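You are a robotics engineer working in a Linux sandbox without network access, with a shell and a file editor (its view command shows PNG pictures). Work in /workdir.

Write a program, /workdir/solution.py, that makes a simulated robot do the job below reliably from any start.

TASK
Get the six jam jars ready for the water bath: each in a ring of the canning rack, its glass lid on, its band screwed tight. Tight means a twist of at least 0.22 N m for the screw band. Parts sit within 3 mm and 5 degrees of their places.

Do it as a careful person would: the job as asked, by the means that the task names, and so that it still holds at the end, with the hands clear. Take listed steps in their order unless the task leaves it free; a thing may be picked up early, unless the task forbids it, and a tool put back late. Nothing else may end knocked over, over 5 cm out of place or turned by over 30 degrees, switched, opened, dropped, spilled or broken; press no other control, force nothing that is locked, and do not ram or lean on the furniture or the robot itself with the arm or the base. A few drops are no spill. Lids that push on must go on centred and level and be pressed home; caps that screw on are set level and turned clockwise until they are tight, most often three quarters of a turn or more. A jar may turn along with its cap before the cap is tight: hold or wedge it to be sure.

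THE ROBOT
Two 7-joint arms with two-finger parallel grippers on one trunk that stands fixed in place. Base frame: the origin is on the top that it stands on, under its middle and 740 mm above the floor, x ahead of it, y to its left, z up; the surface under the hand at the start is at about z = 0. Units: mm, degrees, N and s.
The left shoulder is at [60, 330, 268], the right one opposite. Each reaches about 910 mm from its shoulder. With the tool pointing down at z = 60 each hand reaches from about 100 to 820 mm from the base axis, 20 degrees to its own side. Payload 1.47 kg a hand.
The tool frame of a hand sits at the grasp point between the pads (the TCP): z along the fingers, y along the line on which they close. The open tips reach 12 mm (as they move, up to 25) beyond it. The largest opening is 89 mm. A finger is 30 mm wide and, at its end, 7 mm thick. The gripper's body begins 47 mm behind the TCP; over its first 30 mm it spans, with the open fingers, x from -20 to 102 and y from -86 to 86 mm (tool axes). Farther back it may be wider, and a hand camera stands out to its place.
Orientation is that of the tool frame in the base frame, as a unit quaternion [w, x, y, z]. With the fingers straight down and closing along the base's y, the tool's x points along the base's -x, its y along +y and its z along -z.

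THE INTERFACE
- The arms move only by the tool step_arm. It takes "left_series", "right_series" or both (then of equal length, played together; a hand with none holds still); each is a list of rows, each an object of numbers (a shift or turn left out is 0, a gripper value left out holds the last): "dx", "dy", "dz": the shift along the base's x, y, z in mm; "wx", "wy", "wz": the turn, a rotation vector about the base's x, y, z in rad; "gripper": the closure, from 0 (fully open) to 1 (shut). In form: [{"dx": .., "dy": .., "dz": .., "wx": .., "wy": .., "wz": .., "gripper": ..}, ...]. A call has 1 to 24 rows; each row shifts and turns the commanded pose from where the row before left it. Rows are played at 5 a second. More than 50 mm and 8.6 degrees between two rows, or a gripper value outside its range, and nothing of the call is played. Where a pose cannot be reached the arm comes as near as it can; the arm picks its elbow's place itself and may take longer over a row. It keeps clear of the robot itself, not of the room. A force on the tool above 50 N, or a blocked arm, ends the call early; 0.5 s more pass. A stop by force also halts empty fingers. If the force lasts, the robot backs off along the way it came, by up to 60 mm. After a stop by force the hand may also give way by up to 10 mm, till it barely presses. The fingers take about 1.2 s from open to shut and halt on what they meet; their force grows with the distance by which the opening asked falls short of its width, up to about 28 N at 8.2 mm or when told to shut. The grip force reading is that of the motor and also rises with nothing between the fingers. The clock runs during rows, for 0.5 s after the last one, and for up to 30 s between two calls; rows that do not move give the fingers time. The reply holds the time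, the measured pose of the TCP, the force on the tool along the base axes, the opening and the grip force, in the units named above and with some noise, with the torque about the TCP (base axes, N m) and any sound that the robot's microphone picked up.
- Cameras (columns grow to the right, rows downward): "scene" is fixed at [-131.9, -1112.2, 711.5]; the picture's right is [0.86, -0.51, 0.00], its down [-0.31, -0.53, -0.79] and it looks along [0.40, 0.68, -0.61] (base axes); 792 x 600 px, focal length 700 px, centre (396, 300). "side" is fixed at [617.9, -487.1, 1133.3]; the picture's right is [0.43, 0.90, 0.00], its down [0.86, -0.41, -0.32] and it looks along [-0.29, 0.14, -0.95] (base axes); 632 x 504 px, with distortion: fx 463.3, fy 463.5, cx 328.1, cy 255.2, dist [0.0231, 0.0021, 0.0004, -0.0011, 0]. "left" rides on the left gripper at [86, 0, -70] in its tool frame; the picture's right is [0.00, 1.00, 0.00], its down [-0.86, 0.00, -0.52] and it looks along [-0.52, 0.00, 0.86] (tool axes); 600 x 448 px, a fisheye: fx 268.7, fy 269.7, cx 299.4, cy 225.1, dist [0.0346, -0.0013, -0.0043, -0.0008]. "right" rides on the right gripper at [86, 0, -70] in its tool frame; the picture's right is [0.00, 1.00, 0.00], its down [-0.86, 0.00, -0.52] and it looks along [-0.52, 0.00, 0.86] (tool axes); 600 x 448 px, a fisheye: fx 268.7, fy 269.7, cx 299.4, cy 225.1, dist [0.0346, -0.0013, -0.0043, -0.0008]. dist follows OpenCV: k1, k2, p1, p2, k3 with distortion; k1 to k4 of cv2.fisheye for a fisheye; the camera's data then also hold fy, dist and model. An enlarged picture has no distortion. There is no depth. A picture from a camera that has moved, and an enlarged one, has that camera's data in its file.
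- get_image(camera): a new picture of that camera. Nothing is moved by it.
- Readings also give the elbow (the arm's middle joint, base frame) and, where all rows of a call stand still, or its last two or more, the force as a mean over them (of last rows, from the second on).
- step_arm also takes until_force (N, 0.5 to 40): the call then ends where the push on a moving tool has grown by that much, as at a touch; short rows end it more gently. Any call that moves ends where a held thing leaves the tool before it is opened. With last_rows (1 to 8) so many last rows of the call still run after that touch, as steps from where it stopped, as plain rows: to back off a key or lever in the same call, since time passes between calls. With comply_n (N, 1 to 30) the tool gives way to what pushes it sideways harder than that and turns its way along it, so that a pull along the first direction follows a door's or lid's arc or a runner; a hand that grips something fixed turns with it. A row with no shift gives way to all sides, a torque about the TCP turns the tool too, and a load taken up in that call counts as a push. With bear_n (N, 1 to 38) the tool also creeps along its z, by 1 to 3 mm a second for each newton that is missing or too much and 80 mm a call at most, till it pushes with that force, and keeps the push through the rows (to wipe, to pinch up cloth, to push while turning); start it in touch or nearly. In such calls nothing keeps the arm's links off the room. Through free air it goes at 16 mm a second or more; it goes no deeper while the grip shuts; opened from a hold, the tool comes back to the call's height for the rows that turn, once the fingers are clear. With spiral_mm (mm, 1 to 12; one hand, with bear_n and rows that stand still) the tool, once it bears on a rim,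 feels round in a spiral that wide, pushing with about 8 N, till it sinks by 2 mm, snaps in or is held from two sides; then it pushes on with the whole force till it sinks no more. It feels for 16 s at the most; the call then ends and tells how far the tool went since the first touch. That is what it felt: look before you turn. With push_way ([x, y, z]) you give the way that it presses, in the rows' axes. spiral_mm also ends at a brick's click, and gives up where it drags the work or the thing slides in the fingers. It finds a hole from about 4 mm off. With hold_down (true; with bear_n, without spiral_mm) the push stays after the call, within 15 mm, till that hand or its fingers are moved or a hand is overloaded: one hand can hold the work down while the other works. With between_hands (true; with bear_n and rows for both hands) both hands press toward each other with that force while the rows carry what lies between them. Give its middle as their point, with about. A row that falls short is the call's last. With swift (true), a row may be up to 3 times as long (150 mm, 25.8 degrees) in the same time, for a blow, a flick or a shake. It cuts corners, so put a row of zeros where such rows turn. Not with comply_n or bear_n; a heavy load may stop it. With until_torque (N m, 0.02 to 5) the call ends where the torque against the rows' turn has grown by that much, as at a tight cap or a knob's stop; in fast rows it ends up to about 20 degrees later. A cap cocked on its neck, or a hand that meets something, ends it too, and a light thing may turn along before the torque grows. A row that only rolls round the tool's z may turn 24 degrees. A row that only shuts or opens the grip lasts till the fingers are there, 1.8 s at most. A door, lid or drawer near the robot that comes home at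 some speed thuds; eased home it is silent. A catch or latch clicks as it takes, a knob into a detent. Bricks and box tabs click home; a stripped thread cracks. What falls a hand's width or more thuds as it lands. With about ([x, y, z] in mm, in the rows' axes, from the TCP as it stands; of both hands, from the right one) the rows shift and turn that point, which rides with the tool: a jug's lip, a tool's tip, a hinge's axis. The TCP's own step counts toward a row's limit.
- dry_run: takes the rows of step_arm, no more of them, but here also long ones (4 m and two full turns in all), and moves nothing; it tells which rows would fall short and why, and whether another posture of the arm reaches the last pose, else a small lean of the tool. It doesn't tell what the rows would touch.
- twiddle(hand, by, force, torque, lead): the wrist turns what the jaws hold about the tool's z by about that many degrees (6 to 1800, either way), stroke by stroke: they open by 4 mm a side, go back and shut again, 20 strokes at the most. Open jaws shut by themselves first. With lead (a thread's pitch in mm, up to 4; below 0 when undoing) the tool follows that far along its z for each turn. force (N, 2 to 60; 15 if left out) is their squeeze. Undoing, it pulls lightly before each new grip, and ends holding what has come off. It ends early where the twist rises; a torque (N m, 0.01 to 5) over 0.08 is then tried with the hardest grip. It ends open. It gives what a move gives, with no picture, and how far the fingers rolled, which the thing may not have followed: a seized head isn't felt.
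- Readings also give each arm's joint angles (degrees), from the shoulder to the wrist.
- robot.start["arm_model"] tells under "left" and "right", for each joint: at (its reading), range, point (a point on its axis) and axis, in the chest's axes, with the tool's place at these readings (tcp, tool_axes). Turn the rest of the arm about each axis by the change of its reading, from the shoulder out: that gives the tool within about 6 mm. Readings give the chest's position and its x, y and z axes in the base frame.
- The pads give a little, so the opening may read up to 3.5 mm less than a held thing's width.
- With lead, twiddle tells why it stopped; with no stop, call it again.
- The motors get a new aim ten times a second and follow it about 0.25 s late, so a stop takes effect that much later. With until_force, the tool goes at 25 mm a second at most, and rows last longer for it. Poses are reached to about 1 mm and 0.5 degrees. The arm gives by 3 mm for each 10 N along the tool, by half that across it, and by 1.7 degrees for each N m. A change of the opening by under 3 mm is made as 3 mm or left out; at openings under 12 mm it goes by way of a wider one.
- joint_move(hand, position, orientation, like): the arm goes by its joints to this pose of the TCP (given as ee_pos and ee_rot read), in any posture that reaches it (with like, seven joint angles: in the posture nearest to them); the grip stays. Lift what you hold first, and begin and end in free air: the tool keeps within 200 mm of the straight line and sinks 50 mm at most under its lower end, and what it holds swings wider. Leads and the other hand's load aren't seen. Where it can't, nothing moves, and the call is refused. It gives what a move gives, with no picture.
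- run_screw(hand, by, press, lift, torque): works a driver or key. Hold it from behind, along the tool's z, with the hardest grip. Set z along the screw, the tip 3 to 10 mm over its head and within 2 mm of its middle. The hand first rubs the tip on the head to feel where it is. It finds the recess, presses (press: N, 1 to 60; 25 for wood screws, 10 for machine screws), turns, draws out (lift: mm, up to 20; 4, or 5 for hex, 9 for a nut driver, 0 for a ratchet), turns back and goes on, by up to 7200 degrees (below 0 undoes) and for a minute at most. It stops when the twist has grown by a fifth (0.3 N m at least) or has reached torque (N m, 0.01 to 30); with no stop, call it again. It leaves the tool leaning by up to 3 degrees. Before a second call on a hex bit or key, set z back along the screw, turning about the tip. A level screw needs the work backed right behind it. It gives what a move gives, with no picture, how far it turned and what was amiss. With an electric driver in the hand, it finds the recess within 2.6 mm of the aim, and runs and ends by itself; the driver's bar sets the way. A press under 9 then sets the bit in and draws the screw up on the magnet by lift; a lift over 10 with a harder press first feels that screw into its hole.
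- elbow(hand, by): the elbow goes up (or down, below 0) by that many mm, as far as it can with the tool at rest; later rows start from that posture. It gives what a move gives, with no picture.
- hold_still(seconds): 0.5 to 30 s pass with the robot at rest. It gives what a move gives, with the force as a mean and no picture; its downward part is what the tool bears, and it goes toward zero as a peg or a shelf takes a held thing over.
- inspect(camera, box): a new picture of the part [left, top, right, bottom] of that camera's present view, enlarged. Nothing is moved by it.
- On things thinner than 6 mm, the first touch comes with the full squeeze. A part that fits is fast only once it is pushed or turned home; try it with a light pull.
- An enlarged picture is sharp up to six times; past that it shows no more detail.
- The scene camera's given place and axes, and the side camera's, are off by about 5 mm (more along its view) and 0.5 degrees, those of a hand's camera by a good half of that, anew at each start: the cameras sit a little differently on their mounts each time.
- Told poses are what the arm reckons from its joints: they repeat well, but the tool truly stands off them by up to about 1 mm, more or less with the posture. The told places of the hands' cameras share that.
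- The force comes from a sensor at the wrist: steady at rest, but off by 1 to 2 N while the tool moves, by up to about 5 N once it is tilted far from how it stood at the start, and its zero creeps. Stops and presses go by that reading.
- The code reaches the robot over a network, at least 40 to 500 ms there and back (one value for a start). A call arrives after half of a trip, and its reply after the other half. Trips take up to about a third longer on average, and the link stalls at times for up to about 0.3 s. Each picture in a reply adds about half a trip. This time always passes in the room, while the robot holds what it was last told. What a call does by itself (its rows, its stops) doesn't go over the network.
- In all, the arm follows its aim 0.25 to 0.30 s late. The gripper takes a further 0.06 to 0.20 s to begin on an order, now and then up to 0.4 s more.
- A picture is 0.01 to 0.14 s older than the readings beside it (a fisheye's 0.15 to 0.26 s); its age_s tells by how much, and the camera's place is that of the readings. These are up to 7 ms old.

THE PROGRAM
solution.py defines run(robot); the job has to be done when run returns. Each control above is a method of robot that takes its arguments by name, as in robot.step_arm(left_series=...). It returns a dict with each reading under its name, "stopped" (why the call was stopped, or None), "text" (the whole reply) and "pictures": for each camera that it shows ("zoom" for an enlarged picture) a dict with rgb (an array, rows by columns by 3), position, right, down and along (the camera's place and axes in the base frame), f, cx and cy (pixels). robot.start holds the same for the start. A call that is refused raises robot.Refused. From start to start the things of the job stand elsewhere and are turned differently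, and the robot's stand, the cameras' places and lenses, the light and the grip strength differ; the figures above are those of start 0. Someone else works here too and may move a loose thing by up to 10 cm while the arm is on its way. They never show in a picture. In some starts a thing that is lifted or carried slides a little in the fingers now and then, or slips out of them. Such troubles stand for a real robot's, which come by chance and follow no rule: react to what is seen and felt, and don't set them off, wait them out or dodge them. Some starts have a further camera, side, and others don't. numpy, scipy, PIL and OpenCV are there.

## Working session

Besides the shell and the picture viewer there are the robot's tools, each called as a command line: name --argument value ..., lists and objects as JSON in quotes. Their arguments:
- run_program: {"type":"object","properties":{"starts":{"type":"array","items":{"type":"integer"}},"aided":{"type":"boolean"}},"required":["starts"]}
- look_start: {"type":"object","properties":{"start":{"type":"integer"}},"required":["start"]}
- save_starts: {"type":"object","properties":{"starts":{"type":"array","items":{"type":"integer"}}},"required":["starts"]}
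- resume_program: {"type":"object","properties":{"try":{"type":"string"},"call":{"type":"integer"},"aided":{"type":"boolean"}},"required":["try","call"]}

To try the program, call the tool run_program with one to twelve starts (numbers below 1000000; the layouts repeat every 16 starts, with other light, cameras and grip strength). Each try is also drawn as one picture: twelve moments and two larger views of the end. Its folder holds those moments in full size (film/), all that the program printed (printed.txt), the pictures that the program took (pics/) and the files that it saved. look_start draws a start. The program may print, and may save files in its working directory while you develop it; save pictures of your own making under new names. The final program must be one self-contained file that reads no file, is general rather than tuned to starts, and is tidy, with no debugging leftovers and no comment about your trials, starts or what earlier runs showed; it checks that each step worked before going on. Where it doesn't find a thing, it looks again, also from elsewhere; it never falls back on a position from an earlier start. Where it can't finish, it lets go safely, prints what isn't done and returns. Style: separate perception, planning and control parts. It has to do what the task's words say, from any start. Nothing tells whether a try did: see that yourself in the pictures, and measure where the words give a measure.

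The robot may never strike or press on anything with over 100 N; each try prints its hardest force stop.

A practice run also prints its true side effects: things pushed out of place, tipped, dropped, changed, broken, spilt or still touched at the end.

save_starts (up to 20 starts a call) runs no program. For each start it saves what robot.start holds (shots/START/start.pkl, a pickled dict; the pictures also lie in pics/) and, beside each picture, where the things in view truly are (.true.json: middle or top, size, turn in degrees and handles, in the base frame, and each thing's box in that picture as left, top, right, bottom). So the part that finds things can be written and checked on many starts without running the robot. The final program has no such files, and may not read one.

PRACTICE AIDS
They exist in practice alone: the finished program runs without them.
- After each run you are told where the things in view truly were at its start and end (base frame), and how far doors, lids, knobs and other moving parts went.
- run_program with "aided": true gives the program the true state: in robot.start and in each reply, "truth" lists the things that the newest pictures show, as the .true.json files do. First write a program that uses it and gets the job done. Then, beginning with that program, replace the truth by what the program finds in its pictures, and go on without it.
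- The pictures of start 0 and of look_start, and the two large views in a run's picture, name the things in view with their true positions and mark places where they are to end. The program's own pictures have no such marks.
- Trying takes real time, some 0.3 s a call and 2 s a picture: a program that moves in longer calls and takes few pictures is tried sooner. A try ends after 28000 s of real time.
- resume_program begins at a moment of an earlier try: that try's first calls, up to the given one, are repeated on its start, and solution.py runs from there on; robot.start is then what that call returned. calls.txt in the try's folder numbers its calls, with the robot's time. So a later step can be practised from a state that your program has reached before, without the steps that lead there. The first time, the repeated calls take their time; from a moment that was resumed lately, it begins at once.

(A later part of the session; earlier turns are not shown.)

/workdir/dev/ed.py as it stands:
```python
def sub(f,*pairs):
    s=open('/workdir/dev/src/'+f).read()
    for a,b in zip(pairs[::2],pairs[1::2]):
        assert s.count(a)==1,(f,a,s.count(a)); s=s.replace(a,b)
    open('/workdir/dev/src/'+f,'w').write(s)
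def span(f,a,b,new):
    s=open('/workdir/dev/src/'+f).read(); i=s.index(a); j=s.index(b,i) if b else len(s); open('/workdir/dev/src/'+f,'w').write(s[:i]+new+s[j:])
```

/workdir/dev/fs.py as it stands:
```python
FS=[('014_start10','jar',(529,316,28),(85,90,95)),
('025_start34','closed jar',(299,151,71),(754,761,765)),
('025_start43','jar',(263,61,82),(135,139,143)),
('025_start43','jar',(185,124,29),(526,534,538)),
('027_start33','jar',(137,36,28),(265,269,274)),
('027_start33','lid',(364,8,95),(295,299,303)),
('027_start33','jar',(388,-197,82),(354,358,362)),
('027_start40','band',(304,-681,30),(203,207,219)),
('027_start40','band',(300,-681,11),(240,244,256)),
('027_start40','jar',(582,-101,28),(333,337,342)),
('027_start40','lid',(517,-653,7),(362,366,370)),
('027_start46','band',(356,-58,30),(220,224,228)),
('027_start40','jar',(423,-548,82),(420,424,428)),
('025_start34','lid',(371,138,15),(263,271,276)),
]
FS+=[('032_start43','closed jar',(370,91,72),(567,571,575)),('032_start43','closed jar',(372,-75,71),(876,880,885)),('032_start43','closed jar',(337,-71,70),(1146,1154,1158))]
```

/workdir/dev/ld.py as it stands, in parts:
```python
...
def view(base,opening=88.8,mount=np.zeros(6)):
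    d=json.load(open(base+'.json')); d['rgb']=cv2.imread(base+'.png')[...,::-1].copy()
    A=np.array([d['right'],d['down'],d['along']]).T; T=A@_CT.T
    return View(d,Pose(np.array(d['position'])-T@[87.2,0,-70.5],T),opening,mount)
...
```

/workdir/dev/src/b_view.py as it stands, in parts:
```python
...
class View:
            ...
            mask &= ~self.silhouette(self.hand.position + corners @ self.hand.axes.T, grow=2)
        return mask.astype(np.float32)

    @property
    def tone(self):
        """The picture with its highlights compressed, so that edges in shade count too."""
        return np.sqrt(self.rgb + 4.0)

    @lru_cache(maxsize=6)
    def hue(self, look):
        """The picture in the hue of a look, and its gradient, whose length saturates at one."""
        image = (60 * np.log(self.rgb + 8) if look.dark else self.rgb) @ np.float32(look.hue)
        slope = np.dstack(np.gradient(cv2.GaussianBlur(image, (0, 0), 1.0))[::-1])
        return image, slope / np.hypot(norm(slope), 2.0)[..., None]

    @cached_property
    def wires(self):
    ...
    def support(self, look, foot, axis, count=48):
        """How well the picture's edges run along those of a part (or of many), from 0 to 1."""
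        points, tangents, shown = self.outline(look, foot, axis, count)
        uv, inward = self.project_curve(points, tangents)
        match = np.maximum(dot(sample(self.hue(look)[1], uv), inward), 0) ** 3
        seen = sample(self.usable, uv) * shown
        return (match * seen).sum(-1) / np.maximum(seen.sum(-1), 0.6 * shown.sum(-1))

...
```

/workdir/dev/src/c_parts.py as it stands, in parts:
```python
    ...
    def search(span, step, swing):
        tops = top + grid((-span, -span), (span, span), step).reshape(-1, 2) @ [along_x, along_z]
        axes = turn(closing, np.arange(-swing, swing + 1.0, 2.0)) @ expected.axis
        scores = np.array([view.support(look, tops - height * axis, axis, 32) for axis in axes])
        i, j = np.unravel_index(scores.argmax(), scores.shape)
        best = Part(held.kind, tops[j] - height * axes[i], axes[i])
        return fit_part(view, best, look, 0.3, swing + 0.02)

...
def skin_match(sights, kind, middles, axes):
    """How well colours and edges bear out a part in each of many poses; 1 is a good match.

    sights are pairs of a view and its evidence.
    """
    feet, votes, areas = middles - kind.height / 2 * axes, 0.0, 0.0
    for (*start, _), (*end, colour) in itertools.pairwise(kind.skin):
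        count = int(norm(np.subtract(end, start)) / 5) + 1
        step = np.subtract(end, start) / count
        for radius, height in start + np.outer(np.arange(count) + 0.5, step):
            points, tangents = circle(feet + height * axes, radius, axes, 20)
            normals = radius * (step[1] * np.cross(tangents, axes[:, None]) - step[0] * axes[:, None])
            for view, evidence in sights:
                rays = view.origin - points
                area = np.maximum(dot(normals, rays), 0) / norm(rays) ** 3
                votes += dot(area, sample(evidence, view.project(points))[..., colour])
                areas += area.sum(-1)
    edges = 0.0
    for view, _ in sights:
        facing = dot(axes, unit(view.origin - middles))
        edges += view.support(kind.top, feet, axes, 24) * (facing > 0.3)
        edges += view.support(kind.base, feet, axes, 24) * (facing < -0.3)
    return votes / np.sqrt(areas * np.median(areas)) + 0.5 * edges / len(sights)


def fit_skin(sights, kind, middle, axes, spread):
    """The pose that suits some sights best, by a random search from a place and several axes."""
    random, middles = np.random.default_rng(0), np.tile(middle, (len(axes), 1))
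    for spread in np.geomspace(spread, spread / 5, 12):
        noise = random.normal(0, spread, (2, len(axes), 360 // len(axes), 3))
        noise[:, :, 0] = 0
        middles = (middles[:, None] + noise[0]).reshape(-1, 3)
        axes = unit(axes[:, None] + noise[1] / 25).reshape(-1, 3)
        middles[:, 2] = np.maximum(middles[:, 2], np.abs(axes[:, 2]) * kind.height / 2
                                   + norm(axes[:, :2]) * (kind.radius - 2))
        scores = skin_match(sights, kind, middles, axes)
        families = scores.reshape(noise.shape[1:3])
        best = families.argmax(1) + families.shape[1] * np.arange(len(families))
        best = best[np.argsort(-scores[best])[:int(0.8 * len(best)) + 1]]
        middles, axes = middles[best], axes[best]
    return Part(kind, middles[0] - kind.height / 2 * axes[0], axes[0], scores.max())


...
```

run_program --starts '[10,52,55,32,33,35,38,40,43,45]' --aided true

```text
start 10: the program ran to its end; ended at 426 s after 190 calls; force stops 0; side effects: none; picture: runs/033_start10/film.png
truly, at the start (base frame, mm): canning rack middle [416.0, 81.0, 35.0], turned 179.0 degrees; red jam jar middle [291.0, 398.0, 40.0], turned 51.0 degrees; glass lid middle [393.0, 401.0, 7.0], turned -170.0 degrees; red jam jar middle [139.0, 488.0, 40.0], turned 139.0 degrees; glass lid middle [122.0, 183.0, 7.0], turned -73.0 degrees; red jam jar middle [528.0, 475.0, 40.0], turned -119.0 degrees; glass lid middle [249.0, 284.0, 7.0], turned 152.0 degrees; red jam jar middle [550.0, 384.0, 40.0], turned -167.0 degrees; glass lid middle [213.0, -295.0, 7.0], turned 165.0 degrees; red jam jar middle [463.0, 296.0, 40.0], turned -92.0 degrees; glass lid middle [233.0, 54.0, 7.0], turned 163.0 degrees; red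 jam jar middle [265.0, 514.0, 40.0], turned -168.0 degrees; glass lid middle [424.0, -215.0, 7.0], turned -115.0 degrees; screw band middle [95.0, 54.0, 11.0], turned -179.0 degrees; screw band middle [101.0, -108.0, 11.0], turned -111.0 degrees; screw band middle [216.0, -114.0, 11.0], turned 96.0 degrees
truly, at the end (base frame, mm): canning rack middle [416.0, 81.0, 35.0], turned 179.0 degrees; red jam jar middle [422.0, 265.0, 29.0], turned -9.0 degrees; glass lid middle [393.0, 401.0, 7.0], turned -170.0 degrees; red jam jar middle [139.0, 488.0, 40.0], turned 139.0 degrees; glass lid middle [122.0, 183.0, 7.0], turned -73.0 degrees; red jam jar middle [337.0, 83.0, 48.0], turned -8.0 degrees; glass lid middle [249.0, 284.0, 7.0], turned 152.0 degrees; red jam jar middle [550.0, 384.0, 40.0], turned -167.0 degrees; glass lid middle [213.0, -295.0, 7.0], turned 165.0 degrees; red jam jar middle [456.0, 148.0, 48.0], turned 169.0 degrees; glass lid middle [233.0, 54.0, 7.0], turned 163.0 degrees; red jam jar middle [378.0, 150.0, 48.0], turned -39.0 degrees; glass lid middle [424.0, -215.0, 7.0], turned -115.0 degrees; screw band middle [95.0, 54.0, 11.0], turned -179.0 degrees; screw band middle [101.0, -108.0, 11.0], turned -111.0 degrees; screw band middle [216.0, -114.0, 11.0], turned 96.0 degrees
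Traceback (most recent call last):
  File "solution.py", line 1924, in careful
    try: return right(self, part)
                ~~~~~^^^^^^^^^^^^
  File "solution.py", line 1614, in right
    note("   righting", [r[0][0].round(1) for r in ranked.values() if r])  #D
                         ^^^^^^^^^^^^^
AttributeError: 'float' object has no attribute 'round'
[190 425s] end [1, 0, 0, 0, 1, 1] real 559

start 52: the program ran to its end; ended at 974 s after 550 calls; force stops 0; side effects: none; picture: runs/033_start52/film.png
truly, at the start (base frame, mm): canning rack middle [378.0, 100.0, 35.0], turned -95.0 degrees; red jam jar middle [317.0, 291.0, 40.0], turned 3.0 degrees; glass lid middle [185.0, 276.0, 7.0], turned 89.0 degrees; red jam jar middle [523.0, 445.0, 40.0], turned 169.0 degrees; glass lid middle [424.0, 418.0, 7.0], turned -110.0 degrees; red jam jar middle [230.0, 405.0, 40.0], turned -130.0 degrees; glass lid middle [337.0, 527.0, 7.0], turned 107.0 degrees; red jam jar middle [439.0, 294.0, 40.0], turned -77.0 degrees; glass lid middle [257.0, -89.0, 7.0], turned -83.0 degrees; red jam jar middle [337.0, 425.0, 40.0], turned -76.0 degrees; glass lid middle [201.0, -169.0, 7.0], turned -86.0 degrees; red jam jar middle [517.0, 530.0, 40.0], turned -88.0 degrees; glass lid middle [184.0, -285.0, 7.0], turned -179.0 degrees; screw band middle [399.0, -166.0, 11.0], turned 38.0 degrees; screw band middle [174.0, 29.0, 11.0], turned -151.0 degrees; screw band middle [291.0, -280.0, 11.0], turned -123.0 degrees
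truly, at the end (base frame, mm): canning rack middle [378.0, 100.0, 35.0], turned -95.0 degrees; red jam jar middle [442.0, 52.0, 48.0], turned -64.0 degrees; glass lid middle [371.0, 22.0, 89.0], turned 0.0 degrees; red jam jar middle [305.0, 67.0, 48.0], turned -32.0 degrees; glass lid middle [385.0, 179.0, 89.0], turned 81.0 degrees; red jam jar middle [371.0, 21.0, 48.0], turned -129.0 degrees; glass lid middle [314.0, 146.0, 89.0], turned 126.0 degrees; red jam jar middle [314.0, 147.0, 48.0], turned 122.0 degrees; glass lid middle [450.0, 135.0, 89.0], turned 142.0 degrees; red jam jar middle [386.0, 179.0, 48.0], turned 151.0 degrees; glass lid middle [441.0, 52.0, 89.0], turned 93.0 degrees; red jam jar middle [450.0, 135.0, 48.0], turned 92.0 degrees; glass lid middle [306.0, 68.0, 89.0], turned -170.0 degrees; screw band middle [217.0, 36.0, 11.0], turned -122.0 degrees; screw band middle [386.0, 179.0, 93.0], turned 134.0 degrees; screw band middle [291.0, -280.0, 11.0], turned -123.0 degrees
Traceback (most recent call last):
  File "solution.py", line 1924, in careful
    try: return right(self, part)
                ~~~~~^^^^^^^^^^^^
  File "solution.py", line 1614, in right
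    note("   righting", [r[0][0].round(1) for r in ranked.values() if r])  #D
                         ^^^^^^^^^^^^^
AttributeError: 'float' object has no attribute 'round'
[395 736s] SETBACK the fingers met something on their way round the band
[550 973s] end [3, 2, 2, 2, 2, 3] real 1387

start 55: the program ran to its end; ended at 707 s after 401 calls; force stops 0; side effects: none; picture: runs/033_start55/film.png
truly, at the start (base frame, mm): canning rack middle [367.0, -295.0, 35.0], turned -92.0 degrees; red jam jar middle [153.0, -183.0, 40.0], turned -163.0 degrees; glass lid middle [247.0, -99.0, 7.0], turned -99.0 degrees; red jam jar middle [334.0, -48.0, 40.0], turned -48.0 degrees; glass lid middle [419.0, -118.0, 7.0], turned 92.0 degrees; red jam jar middle [358.0, 60.0, 40.0], turned -51.0 degrees; glass lid middle [191.0, 74.0, 7.0], turned 179.0 degrees; red jam jar middle [506.0, -115.0, 40.0], turned -81.0 degrees; glass lid middle [186.0, -379.0, 7.0], turned -9.0 degrees; red jam jar middle [599.0, -27.0, 40.0], turned -103.0 degrees; glass lid middle [82.0, -484.0, 7.0], turned 170.0 degrees; red jam jar middle [511.0, 112.0, 40.0], turned 143.0 degrees; glass lid middle [400.0, -735.0, 7.0], turned -9.0 degrees; screw band middle [250.0, -496.0, 11.0], turned 112.0 degrees; screw band middle [267.0, -639.0, 11.0], turned -146.0 degrees; screw band middle [123.0, -672.0, 11.0], turned -168.0 degrees
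truly, at the end (base frame, mm): canning rack middle [367.0, -296.0, 35.0], turned -92.0 degrees; red jam jar middle [446.0, -225.0, 82.0], turned 31.0 degrees; glass lid middle [371.0, -216.0, 89.0], turned -179.0 degrees; red jam jar middle [371.0, -217.0, 48.0], turned 60.0 degrees; glass lid middle [422.0, -117.0, 7.0], turned 95.0 degrees; red jam jar middle [436.0, -340.0, 48.0], turned 136.0 degrees; glass lid middle [221.0, -247.0, 7.0], turned -133.0 degrees; red jam jar middle [298.0, -334.0, 48.0], turned 153.0 degrees; glass lid middle [186.0, -379.0, 7.0], turned -9.0 degrees; red jam jar middle [301.0, -253.0, 48.0], turned 175.0 degrees; glass lid middle [82.0, -484.0, 7.0], turned 170.0 degrees; red jam jar middle [364.0, -377.0, 48.0], turned -121.0 degrees; glass lid middle [400.0, -735.0, 7.0], turned -9.0 degrees; screw band middle [250.0, -496.0, 11.0], turned 112.0 degrees; screw band middle [267.0, -639.0, 11.0], turned -146.0 degrees; screw band middle [123.0, -672.0, 11.0], turned -168.0 degrees
Traceback (most recent call last):
  File "solution.py", line 1924, in careful
    try: return right(self, part)
                ~~~~~^^^^^^^^^^^^
  File "solution.py", line 1614, in right
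    note("   righting", [r[0][0].round(1) for r in ranked.values() if r])  #D
                         ^^^^^^^^^^^^^
AttributeError: 'float' object has no attribute 'round'
[206 393s] MOVED a jar is no longer where it was seen
[249 474s] SETBACK no jar was within reach
[272 509s] MOVED a jar is no longer where it was seen
[272 509s] SETBACK no jar was within reach
[401 707s] end [2, 1, 1, 1, 1, 0] real 967

start 32: the program ran to its end; ended at 280 s after 143 calls; force stops 0; side effects: none; picture: runs/033_start32/film.png
truly, at the start (base frame, mm): canning rack middle [378.0, -288.0, 35.0], turned -93.0 degrees; red jam jar middle [310.0, -109.0, 40.0], turned 25.0 degrees; glass lid middle [152.0, -216.0, 7.0], turned -87.0 degrees; red jam jar middle [354.0, 13.0, 40.0], turned -98.0 degrees; glass lid middle [191.0, -92.0, 7.0], turned -73.0 degrees; red jam jar middle [239.0, -9.0, 40.0], turned 96.0 degrees; glass lid middle [130.0, 82.0, 7.0], turned 176.0 degrees; red jam jar middle [550.0, 176.0, 40.0], turned -116.0 degrees; glass lid middle [120.0, -555.0, 7.0], turned 11.0 degrees; red jam jar middle [409.0, -84.0, 40.0], turned -123.0 degrees; glass lid middle [367.0, -627.0, 7.0], turned -66.0 degrees; red jam jar middle [466.0, 22.0, 40.0], turned -97.0 degrees; glass lid middle [285.0, -777.0, 7.0], turned -48.0 degrees; screw band middle [320.0, -499.0, 11.0], turned 174.0 degrees; screw band middle [443.0, -538.0, 11.0], turned -178.0 degrees; screw band middle [414.0, -756.0, 11.0], turned -170.0 degrees
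truly, at the end (base frame, mm): canning rack middle [379.0, -288.0, 35.0], turned -92.0 degrees; red jam jar middle [318.0, -259.0, 65.0], turned -21.0 degrees; glass lid middle [152.0, -216.0, 7.0], turned -87.0 degrees; red jam jar middle [354.0, 13.0, 40.0], turned -98.0 degrees; glass lid middle [191.0, -92.0, 7.0], turned -73.0 degrees; red jam jar middle [390.0, -286.0, 48.0], turned -163.0 degrees; glass lid middle [130.0, 82.0, 7.0], turned 176.0 degrees; red jam jar middle [550.0, 176.0, 40.0], turned -116.0 degrees; glass lid middle [120.0, -555.0, 7.0], turned 11.0 degrees; red jam jar middle [409.0, -84.0, 40.0], turned -123.0 degrees; glass lid middle [367.0, -627.0, 7.0], turned -66.0 degrees; red jam jar middle [466.0, 22.0, 40.0], turned -97.0 degrees; glass lid middle [285.0, -777.0, 7.0], turned -48.0 degrees; screw band middle [320.0, -499.0, 11.0], turned 174.0 degrees; screw band middle [443.0, -538.0, 11.0], turned -178.0 degrees; screw band middle [414.0, -756.0, 11.0], turned -170.0 degrees
Traceback (most recent call last):
  File "solution.py", line 1924, in careful
    try: return right(self, part)
                ~~~~~^^^^^^^^^^^^
  File "solution.py", line 1614, in right
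    note("   righting", [r[0][0].round(1) for r in ranked.values() if r])  #D
                         ^^^^^^^^^^^^^
AttributeError: 'float' object has no attribute 'round'
[143 280s] end [0, 1, 0, 0, 0, 0] real 400

start 33: the program ran to its end; ended at 688 s after 381 calls; force stops 0; side effects: none; picture: runs/033_start33/film.png
truly, at the start (base frame, mm): canning rack middle [375.0, -87.0, 35.0], turned -83.0 degrees; red jam jar middle [356.0, 107.0, 40.0], turned -92.0 degrees; glass lid middle [131.0, -113.0, 7.0], turned -25.0 degrees; red jam jar middle [252.0, 98.0, 40.0], turned -59.0 degrees; glass lid middle [238.0, 365.0, 7.0], turned 2.0 degrees; red jam jar middle [142.0, 14.0, 40.0], turned 47.0 degrees; glass lid middle [71.0, 156.0, 7.0], turned 177.0 degrees; red jam jar middle [461.0, 107.0, 40.0], turned -90.0 degrees; glass lid middle [428.0, -435.0, 7.0], turned 4.0 degrees; red jam jar middle [309.0, 207.0, 40.0], turned -8.0 degrees; glass lid middle [185.0, -548.0, 7.0], turned 134.0 degrees; red jam jar middle [440.0, 197.0, 40.0], turned 36.0 degrees; glass lid middle [569.0, -365.0, 7.0], turned 47.0 degrees; screw band middle [236.0, -434.0, 11.0], turned -139.0 degrees; screw band middle [185.0, -271.0, 11.0], turned 117.0 degrees; screw band middle [288.0, -558.0, 11.0], turned -150.0 degrees
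truly, at the end (base frame, mm): canning rack middle [375.0, -87.0, 35.0], turned -83.0 degrees; red jam jar middle [366.0, -6.0, 48.0], turned 177.0 degrees; glass lid middle [397.0, -291.0, 7.0], turned 144.0 degrees; red jam jar middle [449.0, -118.0, 48.0], turned -26.0 degrees; glass lid middle [238.0, 365.0, 7.0], turned 2.0 degrees; red jam jar middle [384.0, -164.0, 48.0], turned 157.0 degrees; glass lid middle [71.0, 156.0, 7.0], turned 177.0 degrees; red jam jar middle [311.0, -134.0, 48.0], turned -103.0 degrees; glass lid middle [312.0, -133.0, 89.0], turned 58.0 degrees; red jam jar middle [300.0, -55.0, 48.0], turned -140.0 degrees; glass lid middle [439.0, -38.0, 89.0], turned -5.0 degrees; red jam jar middle [439.0, -38.0, 48.0], turned 67.0 degrees; glass lid middle [569.0, -365.0, 7.0], turned 47.0 degrees; screw band middle [236.0, -434.0, 11.0], turned -139.0 degrees; screw band middle [185.0, -271.0, 11.0], turned 117.0 degrees; screw band middle [288.0, -558.0, 11.0], turned -150.0 degrees
Traceback (most recent call last):
  File "solution.py", line 1924, in careful
    try: return right(self, part)
                ~~~~~^^^^^^^^^^^^
  File "solution.py", line 1614, in right
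    note("   righting", [r[0][0].round(1) for r in ranked.values() if r])  #D
                         ^^^^^^^^^^^^^
AttributeError: 'float' object has no attribute 'round'
[272 510s] SETBACK the lid slipped out of the hand
[381 688s] end [1, 1, 2, 1, 1, 2] real 945

start 35: the program ran to its end; ended at 658 s after 388 calls; force stops 0; side effects: none; picture: runs/033_start35/film.png
truly, at the start (base frame, mm): canning rack middle [362.0, 103.0, 35.0], turned -91.0 degrees; red jam jar middle [350.0, 292.0, 40.0], turned 160.0 degrees; glass lid middle [238.0, 356.0, 7.0], turned 162.0 degrees; red jam jar middle [161.0, 450.0, 40.0], turned -132.0 degrees; glass lid middle [533.0, 436.0, 7.0], turned 43.0 degrees; red jam jar middle [296.0, 449.0, 40.0], turned -6.0 degrees; glass lid middle [123.0, 163.0, 7.0], turned -103.0 degrees; red jam jar middle [480.0, 274.0, 40.0], turned -94.0 degrees; glass lid middle [215.0, -78.0, 7.0], turned 169.0 degrees; red jam jar middle [430.0, 402.0, 40.0], turned 180.0 degrees; glass lid middle [146.0, -164.0, 7.0], turned 98.0 degrees; red jam jar middle [378.0, 493.0, 40.0], turned 166.0 degrees; glass lid middle [348.0, -284.0, 7.0], turned 7.0 degrees; screw band middle [156.0, 37.0, 11.0], turned 87.0 degrees; screw band middle [479.0, -89.0, 11.0], turned -111.0 degrees; screw band middle [355.0, -76.0, 11.0], turned -98.0 degrees
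truly, at the end (base frame, mm): canning rack middle [362.0, 103.0, 35.0], turned -91.0 degrees; red jam jar middle [363.0, 182.0, 48.0], turned 2.0 degrees; glass lid middle [363.0, 182.0, 89.0], turned 80.0 degrees; red jam jar middle [432.0, 61.0, 48.0], turned 22.0 degrees; glass lid middle [432.0, 61.0, 89.0], turned -65.0 degrees; red jam jar middle [294.0, 144.0, 48.0], turned 59.0 degrees; glass lid middle [433.0, 141.0, 89.0], turned -110.0 degrees; red jam jar middle [433.0, 142.0, 48.0], turned -14.0 degrees; glass lid middle [294.0, 144.0, 89.0], turned -50.0 degrees; red jam jar middle [292.0, 64.0, 48.0], turned 69.0 degrees; glass lid middle [292.0, 64.0, 89.0], turned 55.0 degrees; red jam jar middle [361.0, 22.0, 48.0], turned -77.0 degrees; glass lid middle [362.0, 23.0, 89.0], turned 87.0 degrees; screw band middle [517.0, 219.0, 11.0], turned -132.0 degrees; screw band middle [479.0, -89.0, 11.0], turned -111.0 degrees; screw band middle [355.0, -76.0, 11.0], turned -98.0 degrees
Traceback (most recent call last):
  File "solution.py", line 1924, in careful
    try: return right(self, part)
                ~~~~~^^^^^^^^^^^^
  File "solution.py", line 1614, in right
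    note("   righting", [r[0][0].round(1) for r in ranked.values() if r])  #D
                         ^^^^^^^^^^^^^
AttributeError: 'float' object has no attribute 'round'
[388 658s] end [2, 2, 2, 2, 2, 2] real 970

start 38: the program ran to its end; ended at 492 s after 286 calls; force stops 0; side effects: none; picture: runs/033_start38/film.png
truly, at the start (base frame, mm): canning rack middle [366.0, 102.0, 35.0], turned 89.0 degrees; red jam jar middle [343.0, 290.0, 40.0], turned -5.0 degrees; glass lid middle [124.0, 174.0, 7.0], turned 67.0 degrees; red jam jar middle [377.0, 515.0, 40.0], turned 153.0 degrees; glass lid middle [258.0, 344.0, 7.0], turned 8.0 degrees; red jam jar middle [346.0, 425.0, 40.0], turned 2.0 degrees; glass lid middle [184.0, 510.0, 7.0], turned 17.0 degrees; red jam jar middle [426.0, 348.0, 40.0], turned -77.0 degrees; glass lid middle [303.0, -166.0, 7.0], turned -51.0 degrees; red jam jar middle [512.0, 330.0, 40.0], turned 1.0 degrees; glass lid middle [140.0, -250.0, 7.0], turned 143.0 degrees; red jam jar middle [609.0, 383.0, 40.0], turned -163.0 degrees; glass lid middle [413.0, -352.0, 7.0], turned -3.0 degrees; screw band middle [547.0, -344.0, 11.0], turned 17.0 degrees; screw band middle [153.0, 58.0, 11.0], turned -116.0 degrees; screw band middle [302.0, -257.0, 11.0], turned 100.0 degrees
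truly, at the end (base frame, mm): canning rack middle [367.0, 101.0, 35.0], turned 89.0 degrees; red jam jar middle [369.0, 182.0, 48.0], turned -86.0 degrees; glass lid middle [124.0, 174.0, 7.0], turned 67.0 degrees; red jam jar middle [360.0, 96.0, 37.0], turned 172.0 degrees; glass lid middle [258.0, 344.0, 7.0], turned 8.0 degrees; red jam jar middle [297.0, 143.0, 48.0], turned -40.0 degrees; glass lid middle [184.0, 510.0, 7.0], turned 17.0 degrees; red jam jar middle [365.0, 23.0, 48.0], turned -179.0 degrees; glass lid middle [303.0, -166.0, 7.0], turned -51.0 degrees; red jam jar middle [437.0, 139.0, 48.0], turned 124.0 degrees; glass lid middle [140.0, -250.0, 7.0], turned 143.0 degrees; red jam jar middle [298.0, 61.0, 48.0], turned 123.0 degrees; glass lid middle [413.0, -352.0, 7.0], turned -3.0 degrees; screw band middle [547.0, -344.0, 11.0], turned 17.0 degrees; screw band middle [153.0, 58.0, 11.0], turned -116.0 degrees; screw band middle [302.0, -257.0, 11.0], turned 100.0 degrees
Traceback (most recent call last):
  File "solution.py", line 1924, in careful
    try: return right(self, part)
                ~~~~~^^^^^^^^^^^^
  File "solution.py", line 1614, in right
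    note("   righting", [r[0][0].round(1) for r in ranked.values() if r])  #D
                         ^^^^^^^^^^^^^
AttributeError: 'float' object has no attribute 'round'
[88 181s] SETBACK the grip missed the jar
[132 251s] SETBACK the jar slipped out of the hand
[227 405s] MOVED a jar is no longer where it was seen
[286 492s] end [1, 1, 1, 1, 0, 1] real 698

start 40: the program ran to its end; ended at 204 s after 114 calls; force stops 0; side effects: none; picture: runs/033_start40/film.png
truly, at the start (base frame, mm): canning rack middle [357.0, -481.0, 35.0], turned -90.0 degrees; red jam jar middle [178.0, -244.0, 40.0], turned -47.0 degrees; glass lid middle [283.0, -310.0, 7.0], turned -49.0 degrees; red jam jar middle [541.0, -103.0, 40.0], turned -4.0 degrees; glass lid middle [144.0, -121.0, 7.0], turned 109.0 degrees; red jam jar middle [294.0, -103.0, 40.0], turned 162.0 degrees; glass lid middle [434.0, -86.0, 7.0], turned 38.0 degrees; red jam jar middle [422.0, -295.0, 40.0], turned 88.0 degrees; glass lid middle [145.0, -524.0, 7.0], turned 1.0 degrees; red jam jar middle [368.0, -197.0, 40.0], turned -177.0 degrees; glass lid middle [342.0, -839.0, 7.0], turned 139.0 degrees; red jam jar middle [534.0, -197.0, 40.0], turned -83.0 degrees; glass lid middle [130.0, -614.0, 7.0], turned -60.0 degrees; screw band middle [326.0, -655.0, 11.0], turned -110.0 degrees; screw band middle [428.0, -754.0, 11.0], turned -1.0 degrees; screw band middle [60.0, -766.0, 11.0], turned -117.0 degrees
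truly, at the end (base frame, mm): canning rack middle [357.0, -481.0, 35.0], turned -90.0 degrees; red jam jar middle [178.0, -244.0, 40.0], turned -47.0 degrees; glass lid middle [283.0, -310.0, 7.0], turned -49.0 degrees; red jam jar middle [541.0, -103.0, 40.0], turned -4.0 degrees; glass lid middle [144.0, -121.0, 7.0], turned 109.0 degrees; red jam jar middle [356.0, -400.0, 48.0], turned 154.0 degrees; glass lid middle [434.0, -86.0, 7.0], turned 38.0 degrees; red jam jar middle [422.0, -295.0, 40.0], turned 88.0 degrees; glass lid middle [145.0, -524.0, 7.0], turned 1.0 degrees; red jam jar middle [289.0, -452.0, 67.0], turned -139.0 degrees; glass lid middle [342.0, -839.0, 7.0], turned 139.0 degrees; red jam jar middle [534.0, -197.0, 40.0], turned -83.0 degrees; glass lid middle [130.0, -614.0, 7.0], turned -60.0 degrees; screw band middle [326.0, -655.0, 11.0], turned -110.0 degrees; screw band middle [428.0, -754.0, 11.0], turned -1.0 degrees; screw band middle [60.0, -766.0, 11.0], turned -117.0 degrees
Traceback (most recent call last):
  File "solution.py", line 1924, in careful
    try: return right(self, part)
                ~~~~~^^^^^^^^^^^^
  File "solution.py", line 1614, in right
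    note("   righting", [r[0][0].round(1) for r in ranked.values() if r])  #D
                         ^^^^^^^^^^^^^
AttributeError: 'float' object has no attribute 'round'
[114 204s] end [1, 0, 0, 0, 0, 0] real 331

start 43: the program ran to its end; ended at 529 s after 284 calls; force stops 0; side effects: none; picture: runs/033_start43/film.png
truly, at the start (base frame, mm): canning rack middle [355.0, 10.0, 35.0], turned -90.0 degrees; red jam jar middle [449.0, 197.0, 40.0], turned -71.0 degrees; glass lid middle [173.0, 44.0, 7.0], turned 117.0 degrees; red jam jar middle [336.0, 301.0, 40.0], turned -64.0 degrees; glass lid middle [266.0, 201.0, 7.0], turned 4.0 degrees; red jam jar middle [159.0, 460.0, 40.0], turned -156.0 degrees; glass lid middle [521.0, 443.0, 7.0], turned 75.0 degrees; red jam jar middle [294.0, 421.0, 40.0], turned -89.0 degrees; glass lid middle [202.0, -165.0, 7.0], turned -112.0 degrees; red jam jar middle [520.0, 339.0, 40.0], turned 46.0 degrees; glass lid middle [202.0, -277.0, 7.0], turned 115.0 degrees; red jam jar middle [376.0, 410.0, 40.0], turned -81.0 degrees; glass lid middle [292.0, -182.0, 7.0], turned -88.0 degrees; screw band middle [182.0, -39.0, 11.0], turned 88.0 degrees; screw band middle [522.0, -290.0, 11.0], turned -172.0 degrees; screw band middle [263.0, -473.0, 11.0], turned -8.0 degrees
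truly, at the end (base frame, mm): canning rack middle [355.0, 10.0, 35.0], turned -90.0 degrees; red jam jar middle [356.0, -70.0, 48.0], turned -5.0 degrees; glass lid middle [173.0, 44.0, 7.0], turned 117.0 degrees; red jam jar middle [285.0, -30.0, 48.0], turned -156.0 degrees; glass lid middle [266.0, 201.0, 7.0], turned 4.0 degrees; red jam jar middle [424.0, 51.0, 48.0], turned -7.0 degrees; glass lid middle [521.0, 443.0, 7.0], turned 75.0 degrees; red jam jar middle [483.0, 150.0, 28.0], turned 132.0 degrees; glass lid middle [202.0, -165.0, 7.0], turned -112.0 degrees; red jam jar middle [286.0, 50.0, 48.0], turned -5.0 degrees; glass lid middle [202.0, -277.0, 7.0], turned 115.0 degrees; red jam jar middle [356.0, 90.0, 48.0], turned 46.0 degrees; glass lid middle [292.0, -182.0, 7.0], turned -88.0 degrees; screw band middle [182.0, -39.0, 11.0], turned 88.0 degrees; screw band middle [522.0, -290.0, 11.0], turned -172.0 degrees; screw band middle [263.0, -473.0, 11.0], turned -8.0 degrees
Traceback (most recent call last):
  File "solution.py", line 1924, in careful
    try: return right(self, part)
                ~~~~~^^^^^^^^^^^^
  File "solution.py", line 1614, in right
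    note("   righting", [r[0][0].round(1) for r in ranked.values() if r])  #D
                         ^^^^^^^^^^^^^
AttributeError: 'float' object has no attribute 'round'
[236 446s] SETBACK no jar was within reach
[284 528s] end [1, 1, 1, 1, 0, 1] real 745

start 45: the program ran to its end; ended at 527 s after 269 calls; force stops 0; side effects: none; picture: runs/033_start45/film.png
truly, at the start (base frame, mm): canning rack middle [355.0, 110.0, 35.0], turned -90.0 degrees; red jam jar middle [134.0, 468.0, 40.0], turned -3.0 degrees; glass lid middle [150.0, 231.0, 7.0], turned 56.0 degrees; red jam jar middle [391.0, 362.0, 40.0], turned 10.0 degrees; glass lid middle [261.0, 277.0, 7.0], turned 6.0 degrees; red jam jar middle [413.0, 466.0, 40.0], turned -109.0 degrees; glass lid middle [388.0, 550.0, 7.0], turned -84.0 degrees; red jam jar middle [486.0, 305.0, 40.0], turned -27.0 degrees; glass lid middle [140.0, -253.0, 7.0], turned 12.0 degrees; red jam jar middle [537.0, 490.0, 40.0], turned -157.0 degrees; glass lid middle [154.0, 109.0, 7.0], turned -5.0 degrees; red jam jar middle [291.0, 386.0, 40.0], turned 96.0 degrees; glass lid middle [284.0, -333.0, 7.0], turned -170.0 degrees; screw band middle [459.0, -102.0, 11.0], turned -101.0 degrees; screw band middle [213.0, -102.0, 11.0], turned 117.0 degrees; screw band middle [353.0, -86.0, 11.0], turned 7.0 degrees
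truly, at the end (base frame, mm): canning rack middle [356.0, 110.0, 35.0], turned -90.0 degrees; red jam jar middle [356.0, 30.0, 48.0], turned -50.0 degrees; glass lid middle [150.0, 231.0, 7.0], turned 56.0 degrees; red jam jar middle [426.0, 141.0, 68.0], turned -177.0 degrees; glass lid middle [261.0, 277.0, 7.0], turned 6.0 degrees; red jam jar middle [425.0, 69.0, 48.0], turned 164.0 degrees; glass lid middle [388.0, 550.0, 7.0], turned -84.0 degrees; red jam jar middle [287.0, 70.0, 48.0], turned -22.0 degrees; glass lid middle [140.0, -253.0, 7.0], turned 12.0 degrees; red jam jar middle [356.0, 190.0, 48.0], turned 79.0 degrees; glass lid middle [81.0, 149.0, 7.0], turned -10.0 degrees; red jam jar middle [287.0, 150.0, 48.0], turned 84.0 degrees; glass lid middle [284.0, -333.0, 7.0], turned -170.0 degrees; screw band middle [459.0, -102.0, 11.0], turned -101.0 degrees; screw band middle [213.0, -102.0, 11.0], turned 117.0 degrees; screw band middle [353.0, -86.0, 11.0], turned 7.0 degrees
Traceback (most recent call last):
  File "solution.py", line 1924, in careful
    try: return right(self, part)
                ~~~~~^^^^^^^^^^^^
  File "solution.py", line 1614, in right
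    note("   righting", [r[0][0].round(1) for r in ranked.values() if r])  #D
                         ^^^^^^^^^^^^^
AttributeError: 'float' object has no attribute 'round'
[226 458s] SETBACK the grip missed the lid
[269 526s] end [1, 1, 1, 1, 1, 0] real 720
```

```bash
cd /workdir; sed -i 's/\[r\[0\]\[0\].round(1) for r/[round(float(r[0][0]), 1) for r/' dev/src/g_job.py; for d in runs/033*; do echo == $d; grep -h -E "FALLEN|DROP|SETBACK|MOVED|righting|ODD" $d/log.txt | grep -v "SETBACK dropped" | sed 's/\.0//g; s/  */ /g; s/ [0-9]*s\]/]/' | cut -c1-150; done
```

```text
== runs/033_start10
[153] DROP jar [ 518.6 156.1 167.4] from rack 128
[158] ODD red jam jar [422, 265, 29] tilt 90 [-6, 64]
[178] FALLEN ['jar'] ('jar', [431, 259, 47], 46, '0.72', 'r[422, 265, 29] y-9 t90')
[190] FALLEN ['jar'] ('jar', [421, 263, 32], 83, '0.74', 'r[422, 265, 29] y-9 t90')
== runs/033_start32
[92] DROP jar [ 310.1 -245.2 121. ] from rack 80
[97] ODD red jam jar [322, -255, 66] tilt 67 [20, 111]
[117] DROP jar [ 377.4 -356.6 122.8] from rack 67
[122] ODD red jam jar [318, -259, 65] tilt 59 [12, 119]
[122] ODD red jam jar [390, -286, 48] tilt 69 [-3, 99]
[143] FALLEN ['jar'] ('jar', [389, -292, 50], 45, '10', 'c[379, -288, 35] y-92 t0 r[390, -286, 48] y-163 t69')
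== runs/033_start33
[129] DROP jar [ 568.2 174.6 160. ] from rack 325
[272] SETBACK the lid slipped out of the hand
[297] DROP lid [ 387.2 -339.8 67.5] from rack 254
[340] DROP lid [ 389.4 -208.2 132.5] from rack 124
[345] ODD glass lid [397, -291, 7] tilt 180 [0, 13]
[369] FALLEN ['lid'] ('lid', [396, -289, 9], 174, '0.90', 'g[397, -291, 7] y144 t180')
[381] FALLEN ['lid'] ('lid', [397, -290, 10], 175, '0.97', 'g[397, -291, 7] y144 t180')
== runs/033_start35
[362] DROP band [ 469.7 166.3 135.6] from rack 125
[367] ODD screw band [517, 219, 11] tilt 180 [0, 22]
[388] FALLEN ['band'] ('band', [515, 218, 16], 175, '0.64', 's[517, 219, 11] y-132 t180')
== runs/033_start38
[88] SETBACK the grip missed the jar
[132] SETBACK the jar slipped out of the hand
[155] DROP jar [ 364.3 21.9 122.4] from rack 80
[179] DROP jar [ 367.7 181.9 122.4] from rack 80
[184] ODD red jam jar [370, 203, 82] tilt 0 [42, 122]
[227] MOVED a jar is no longer where it was seen
[261] DROP jar [ 296.3 63.2 119.8] from rack 80
[266] ODD red jam jar [360, 96, 37] tilt 90 [3, 71]
[286] FALLEN ['jar'] ('jar', [361, 101, 48], 34, '0.86', 'c[367, 101, 35] y89 t0 r[360, 96, 37] y172 t90')
== runs/033_start40
[88] DROP jar [ 286.9 -441.8 122. ] from rack 79
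[93] ODD red jam jar [289, -452, 67] tilt 24 [14, 120]
[114] FALLEN ['jar'] ('jar', [289, -453, 66], 22, '1.24', 'r[289, -452, 67] y-139 t24')
== runs/033_start43
[154] DROP jar [ 423.8 49.7 148.1] from rack 80
[159] ODD red jam jar [483, 150, 28] tilt 90 [-12, 69]
[179] FALLEN ['jar'] ('jar', [481, 146, 48], 33, '0.77', 'r[483, 150, 28] y132 t90')
[191] FALLEN ['jar'] ('jar', [481, 151, 29], 88, '0.77', 'r[483, 150, 28] y132 t90')
[191] righting []
[236] SETBACK no jar was within reach
[241] ODD red jam jar [483, 150, 28] tilt 90 [-12, 69]
[267] FALLEN ['jar'] ('jar', [476, 143, 40], 68, '0.74', 'r[483, 150, 28] y132 t90')
[284] FALLEN ['jar'] ('jar', [481, 147, 45], 12, '0.80', 'r[483, 150, 28] y132 t90')
== runs/033_start45
[89] DROP jar [ 424.4 150.3 121.8] from rack 80
[94] ODD red jam jar [416, 142, 67] tilt 26 [18, 117]
[226] SETBACK the grip missed the lid
[231] ODD red jam jar [426, 141, 68] tilt 84 [23, 113]
[256] FALLEN ['jar'] ('jar', [423, 148, 76], 57, '0.87', 'r[426, 141, 68] y-177 t84')
[269] FALLEN ['jar'] ('jar', [423, 150, 68], 24, '0.89', 'r[426, 141, 68] y-177 t84')
== runs/033_start52
[263] DROP lid [ 523.3 16.7 126. ] from rack 167
[288] DROP lid [ 487.9 148.7 133.6] from rack 121
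[395] SETBACK the fingers met something on their way round the band
[518] DROP band [ 265. 44.4 136.4] from rack 125
[523] ODD screw band [217, 36, 11] tilt 180 [0, 22]
[550] FALLEN ['band'] ('band', [217, 35, 13], 175, '1.30', 's[217, 36, 11] y-122 t180')
== runs/033_start55
[92] DROP jar [ 369.8 -169.1 121.2] from rack 126
[183] DROP jar [ 447.9 -244.2 122.4] from rack 95
[188] ODD red jam jar [446, -225, 82] tilt 0 [42, 122]
[206] MOVED a jar is no longer where it was seen
[249] SETBACK no jar was within reach
[254] ODD red jam jar [446, -225, 82] tilt 0 [42, 122]
[272] MOVED a jar is no longer where it was seen
[272] SETBACK no jar was within reach
[277] ODD red jam jar [446, -225, 82] tilt 0 [42, 122]
[295] MOVED a jar is no longer where it was seen
[295] SETBACK no jar was within reach
[300] ODD red jam jar [446, -225, 82] tilt 0 [42, 122]
[318] MOVED a jar is no longer where it was seen
[318] SETBACK no jar was within reach
[323] ODD red jam jar [446, -225, 82] tilt 0 [42, 122]
[363] DROP lid [ 251.9 -328.2 133. ] from rack 121
[368] ODD red jam jar [446, -225, 82] tilt 0 [42, 122]
[368] ODD glass lid [221, -247, 7] tilt 180 [0, 13]
[388] FALLEN ['lid'] ('lid', [223, -247, 8], 176, '0.87', 'g[221, -247, 7] y-133 t180')
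[401] FALLEN ['lid'] ('lid', [222, -247, 11], 174, '0.97', 'g[221, -247, 7] y-133 t180')
```

```bash
cd /workdir/dev; cat > addfs.py <<'EOF'
import re,glob,os,sys
for D in sorted(sum((glob.glob(f'/workdir/runs/{a}*') for a in sys.argv[1:]),[])):
    ns=sorted(int(os.path.basename(f)[1:-4]) for f in glob.glob(D+'/v*.pkl'))
    for l in open(D+'/log.txt'):
        m=re.match(r"\[(\d+) .*FALLEN .*\('([a-z ]+)', ",l)
        if m:
            c=re.search({'lid':'g','band':'s'}.get(m[2],'r')+r'\[(-?\d+, -?\d+, -?\d+)\] y',l)
            if c: print("FS+=[(%r,%r,(%s),%r)]"%(os.path.basename(D),m[2],c[1],tuple([n for n in ns if n<=int(m[1])][-3:])))
EOF
python3 addfs.py 033 | grep "'jar'" >> fs.py; python3 t14.py $(seq 17 27)
```

```text
17 jar True err [ 9. -6. 18.] tilt 46/90 score 0.72 [] 3.5s
18 jar True err [-1. -2.  3.] tilt 83/90 score 0.74 [] 3.6s
19 jar True err [-72.  27.  16.] tilt 59/69 score 1.20 [] 3.6s
20 jar True err [ 1.  5. 11.] tilt 34/90 score 0.87 [] 3.7s
21 jar True err [ 1. -0. -0.] tilt 23/24 score 1.25 [] 4.0s
22 jar True err [-1. -4. 20.] tilt 33/90 score 0.77 [] 3.9s
23 jar True err [-2.  1.  1.] tilt 88/90 score 0.76 [] 4.5s
24 jar True err [-7. -7. 12.] tilt 68/90 score 0.74 [] 2.8s
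25 jar True err [-2. -3. 17.] tilt 12/90 score 0.80 [] 3.6s
26 jar True err [-3.  7.  8.] tilt 57/84 score 0.87 [] 2.4s
27 jar True err [-3.  9. -0.] tilt 24/84 score 0.90 [] 2.5s
```

View /workdir/dev/m.png

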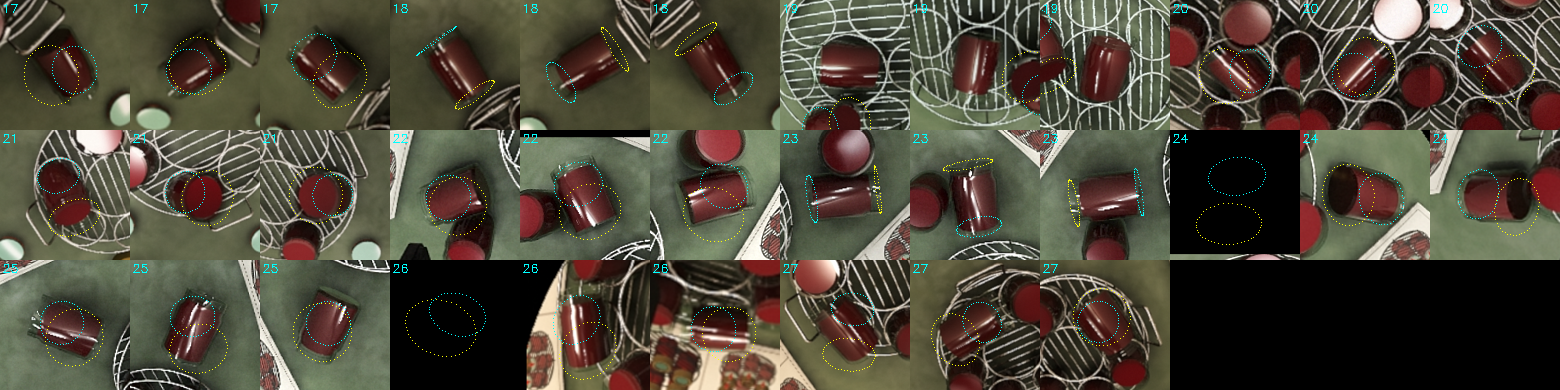

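```bash
cd /workdir/dev; python3 - <<'EOF'
from ed import *
sub('b_view.py','maxsize=6','maxsize=9')
span('c_parts.py','        edges += view.support(kind.top','def fit_skin','''        edges += np.max([view.support(kind.top, feet, axes, 24) * (facing > 0.3),
                         view.support(kind.body, feet, axes, 24) * (np.abs(facing) < 0.7),
                         view.support(kind.base, feet, axes, 24) * (facing < -0.3)], 0) ** 2
    return votes / areas ** PW / np.median(areas) ** (1 - PW) + WE * edges / len(sights)
import os
PW=float(os.environ.get('PW',0)); WE=float(os.environ.get('WE',0.5))

''')
EOF
S="0 2 3 4 6 9 12 17 18 19 20 21 22 23 24 25 26 27"; f(){ python3 t14.py $S | sed 's/jar True err//; s/\[\] .*//; s/score//; s/tilt//' ; }
(PW=0 WE=0.5 f > /tmp/a.txt; PW=0 WE=1 f > /tmp/c.txt) & PW=0.5 WE=0.5 f > /tmp/b.txt;  PW=0.25 WE=1 f > /tmp/d.txt; wait; paste /tmp/a.txt /tmp/b.txt /tmp/c.txt /tmp/d.txt | sed 's/\. / /g; s/\.\]/]/g; s/  */ /g' | column -t -s$'\t'
```

```text
bash: column: command not found
```

```bash
paste /tmp/a.txt /tmp/b.txt /tmp/c.txt /tmp/d.txt | sed 's/\. / /g; s/\.\]/]/g; s/  */ /g'
```

```text
0 [ 0 -1 2] 85/90 0.73 	0 [-0 -1 2] 85/90 0.73 	0 [ 0 -0 3] 85/90 0.97 	0 [ 0 -1 2] 85/90 0.96 
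2 [-3 -2 -0] 174/180 1.03 	2 [-7 -4 -2] 170/180 1.01 	2 [-3 -2 -1] 174/180 1.43 	2 [-3 -2 -1] 174/180 1.42 
3 [-1 1 1] 91/90 1.03 	3 [-1 1 -0] 91/90 1.04 	3 [-0 0 2] 91/90 1.41 	3 [-1 0 2] 91/90 1.41 
4 [-0 -0 -1] 90/90 0.99 	4 [-1 -0 -0] 89/90 0.99 	4 [-0 -0 -1] 90/90 1.28 	4 [-1 -0 -1] 89/90 1.28 
6 [-2 -0 1] 5/0 1.17 	6 [-2 0 1] 6/0 1.18 	6 [-2 1 0] 3/0 1.61 	6 [-2 0 0] 5/0 1.60 
9 [-2 1 0] 89/90 1.01 	9 [-1 1 1] 88/90 1.01 	9 [-1 1 0] 88/90 1.31 	9 [-1 1 1] 88/90 1.30 
12 [-2 4 1] 7/0 1.02 	12 [-2 4 1] 7/0 1.03 	12 [-1 3 0] 6/0 1.44 	12 [-2 3 1] 7/0 1.45 
17 [-1 1 -1] 89/90 0.71 	17 [-1 1 -1] 89/90 0.71 	17 [-0 1 -1] 88/90 0.93 	17 [-1 1 -1] 89/90 0.93 
18 [ 0 1 -1] 88/90 0.97 	18 [ 0 1 -1] 88/90 0.98 	18 [ 0 1 -1] 88/90 1.24 	18 [ 1 1 -1] 88/90 1.24 
19 [-73 27 16] 63/69 1.15 	19 [-73 27 15] 63/69 1.16 	19 [-73 27 16] 64/69 1.42 	19 [-73 27 16] 64/69 1.42 
20 [-1 -0 0] 91/90 0.87 	20 [-1 -0 1] 91/90 0.87 	20 [-0 0 0] 92/90 1.05 	20 [-0 -0 -0] 92/90 1.06 
21 [-0 0 1] 26/24 1.16 	21 [-1 1 2] 26/24 1.17 	21 [-1 1 2] 26/24 1.56 	21 [-0 1 1] 26/24 1.56 
22 [-1 1 1] 87/90 0.92 	22 [-0 1 2] 86/90 0.92 	22 [-0 1 1] 88/90 1.20 	22 [-1 2 0] 89/90 1.20 
23 [-2 1 0] 92/90 1.03 	23 [-2 1 -0] 91/90 1.03 	23 [-2 1 0] 91/90 1.34 	23 [-2 0 0] 92/90 1.33 
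24 [1 2 1] 92/90 0.89 	24 [1 2 0] 92/90 0.89 	24 [1 2 0] 92/90 1.20 	24 [1 2 1] 92/90 1.19 
25 [-1 0 0] 90/90 0.97 	25 [-1 0 0] 89/90 0.97 	25 [-1 -0 0] 92/90 1.25 	25 [-1 -0 0] 92/90 1.25 
26 [ 7 15 -6] 89/84 0.82 	26 [-5 7 9] 56/84 0.75 	26 [ 9 4 -5] 87/84 0.97 	26 [ 8 4 -4] 88/84 0.97 
27 [ 1 -0 1] 85/84 0.87 	27 [ 1 -0 1] 84/84 0.87 	27 [-3 4 -9] 95/84 0.98 	27 [ 1 -0 1] 83/84 1.05 
```

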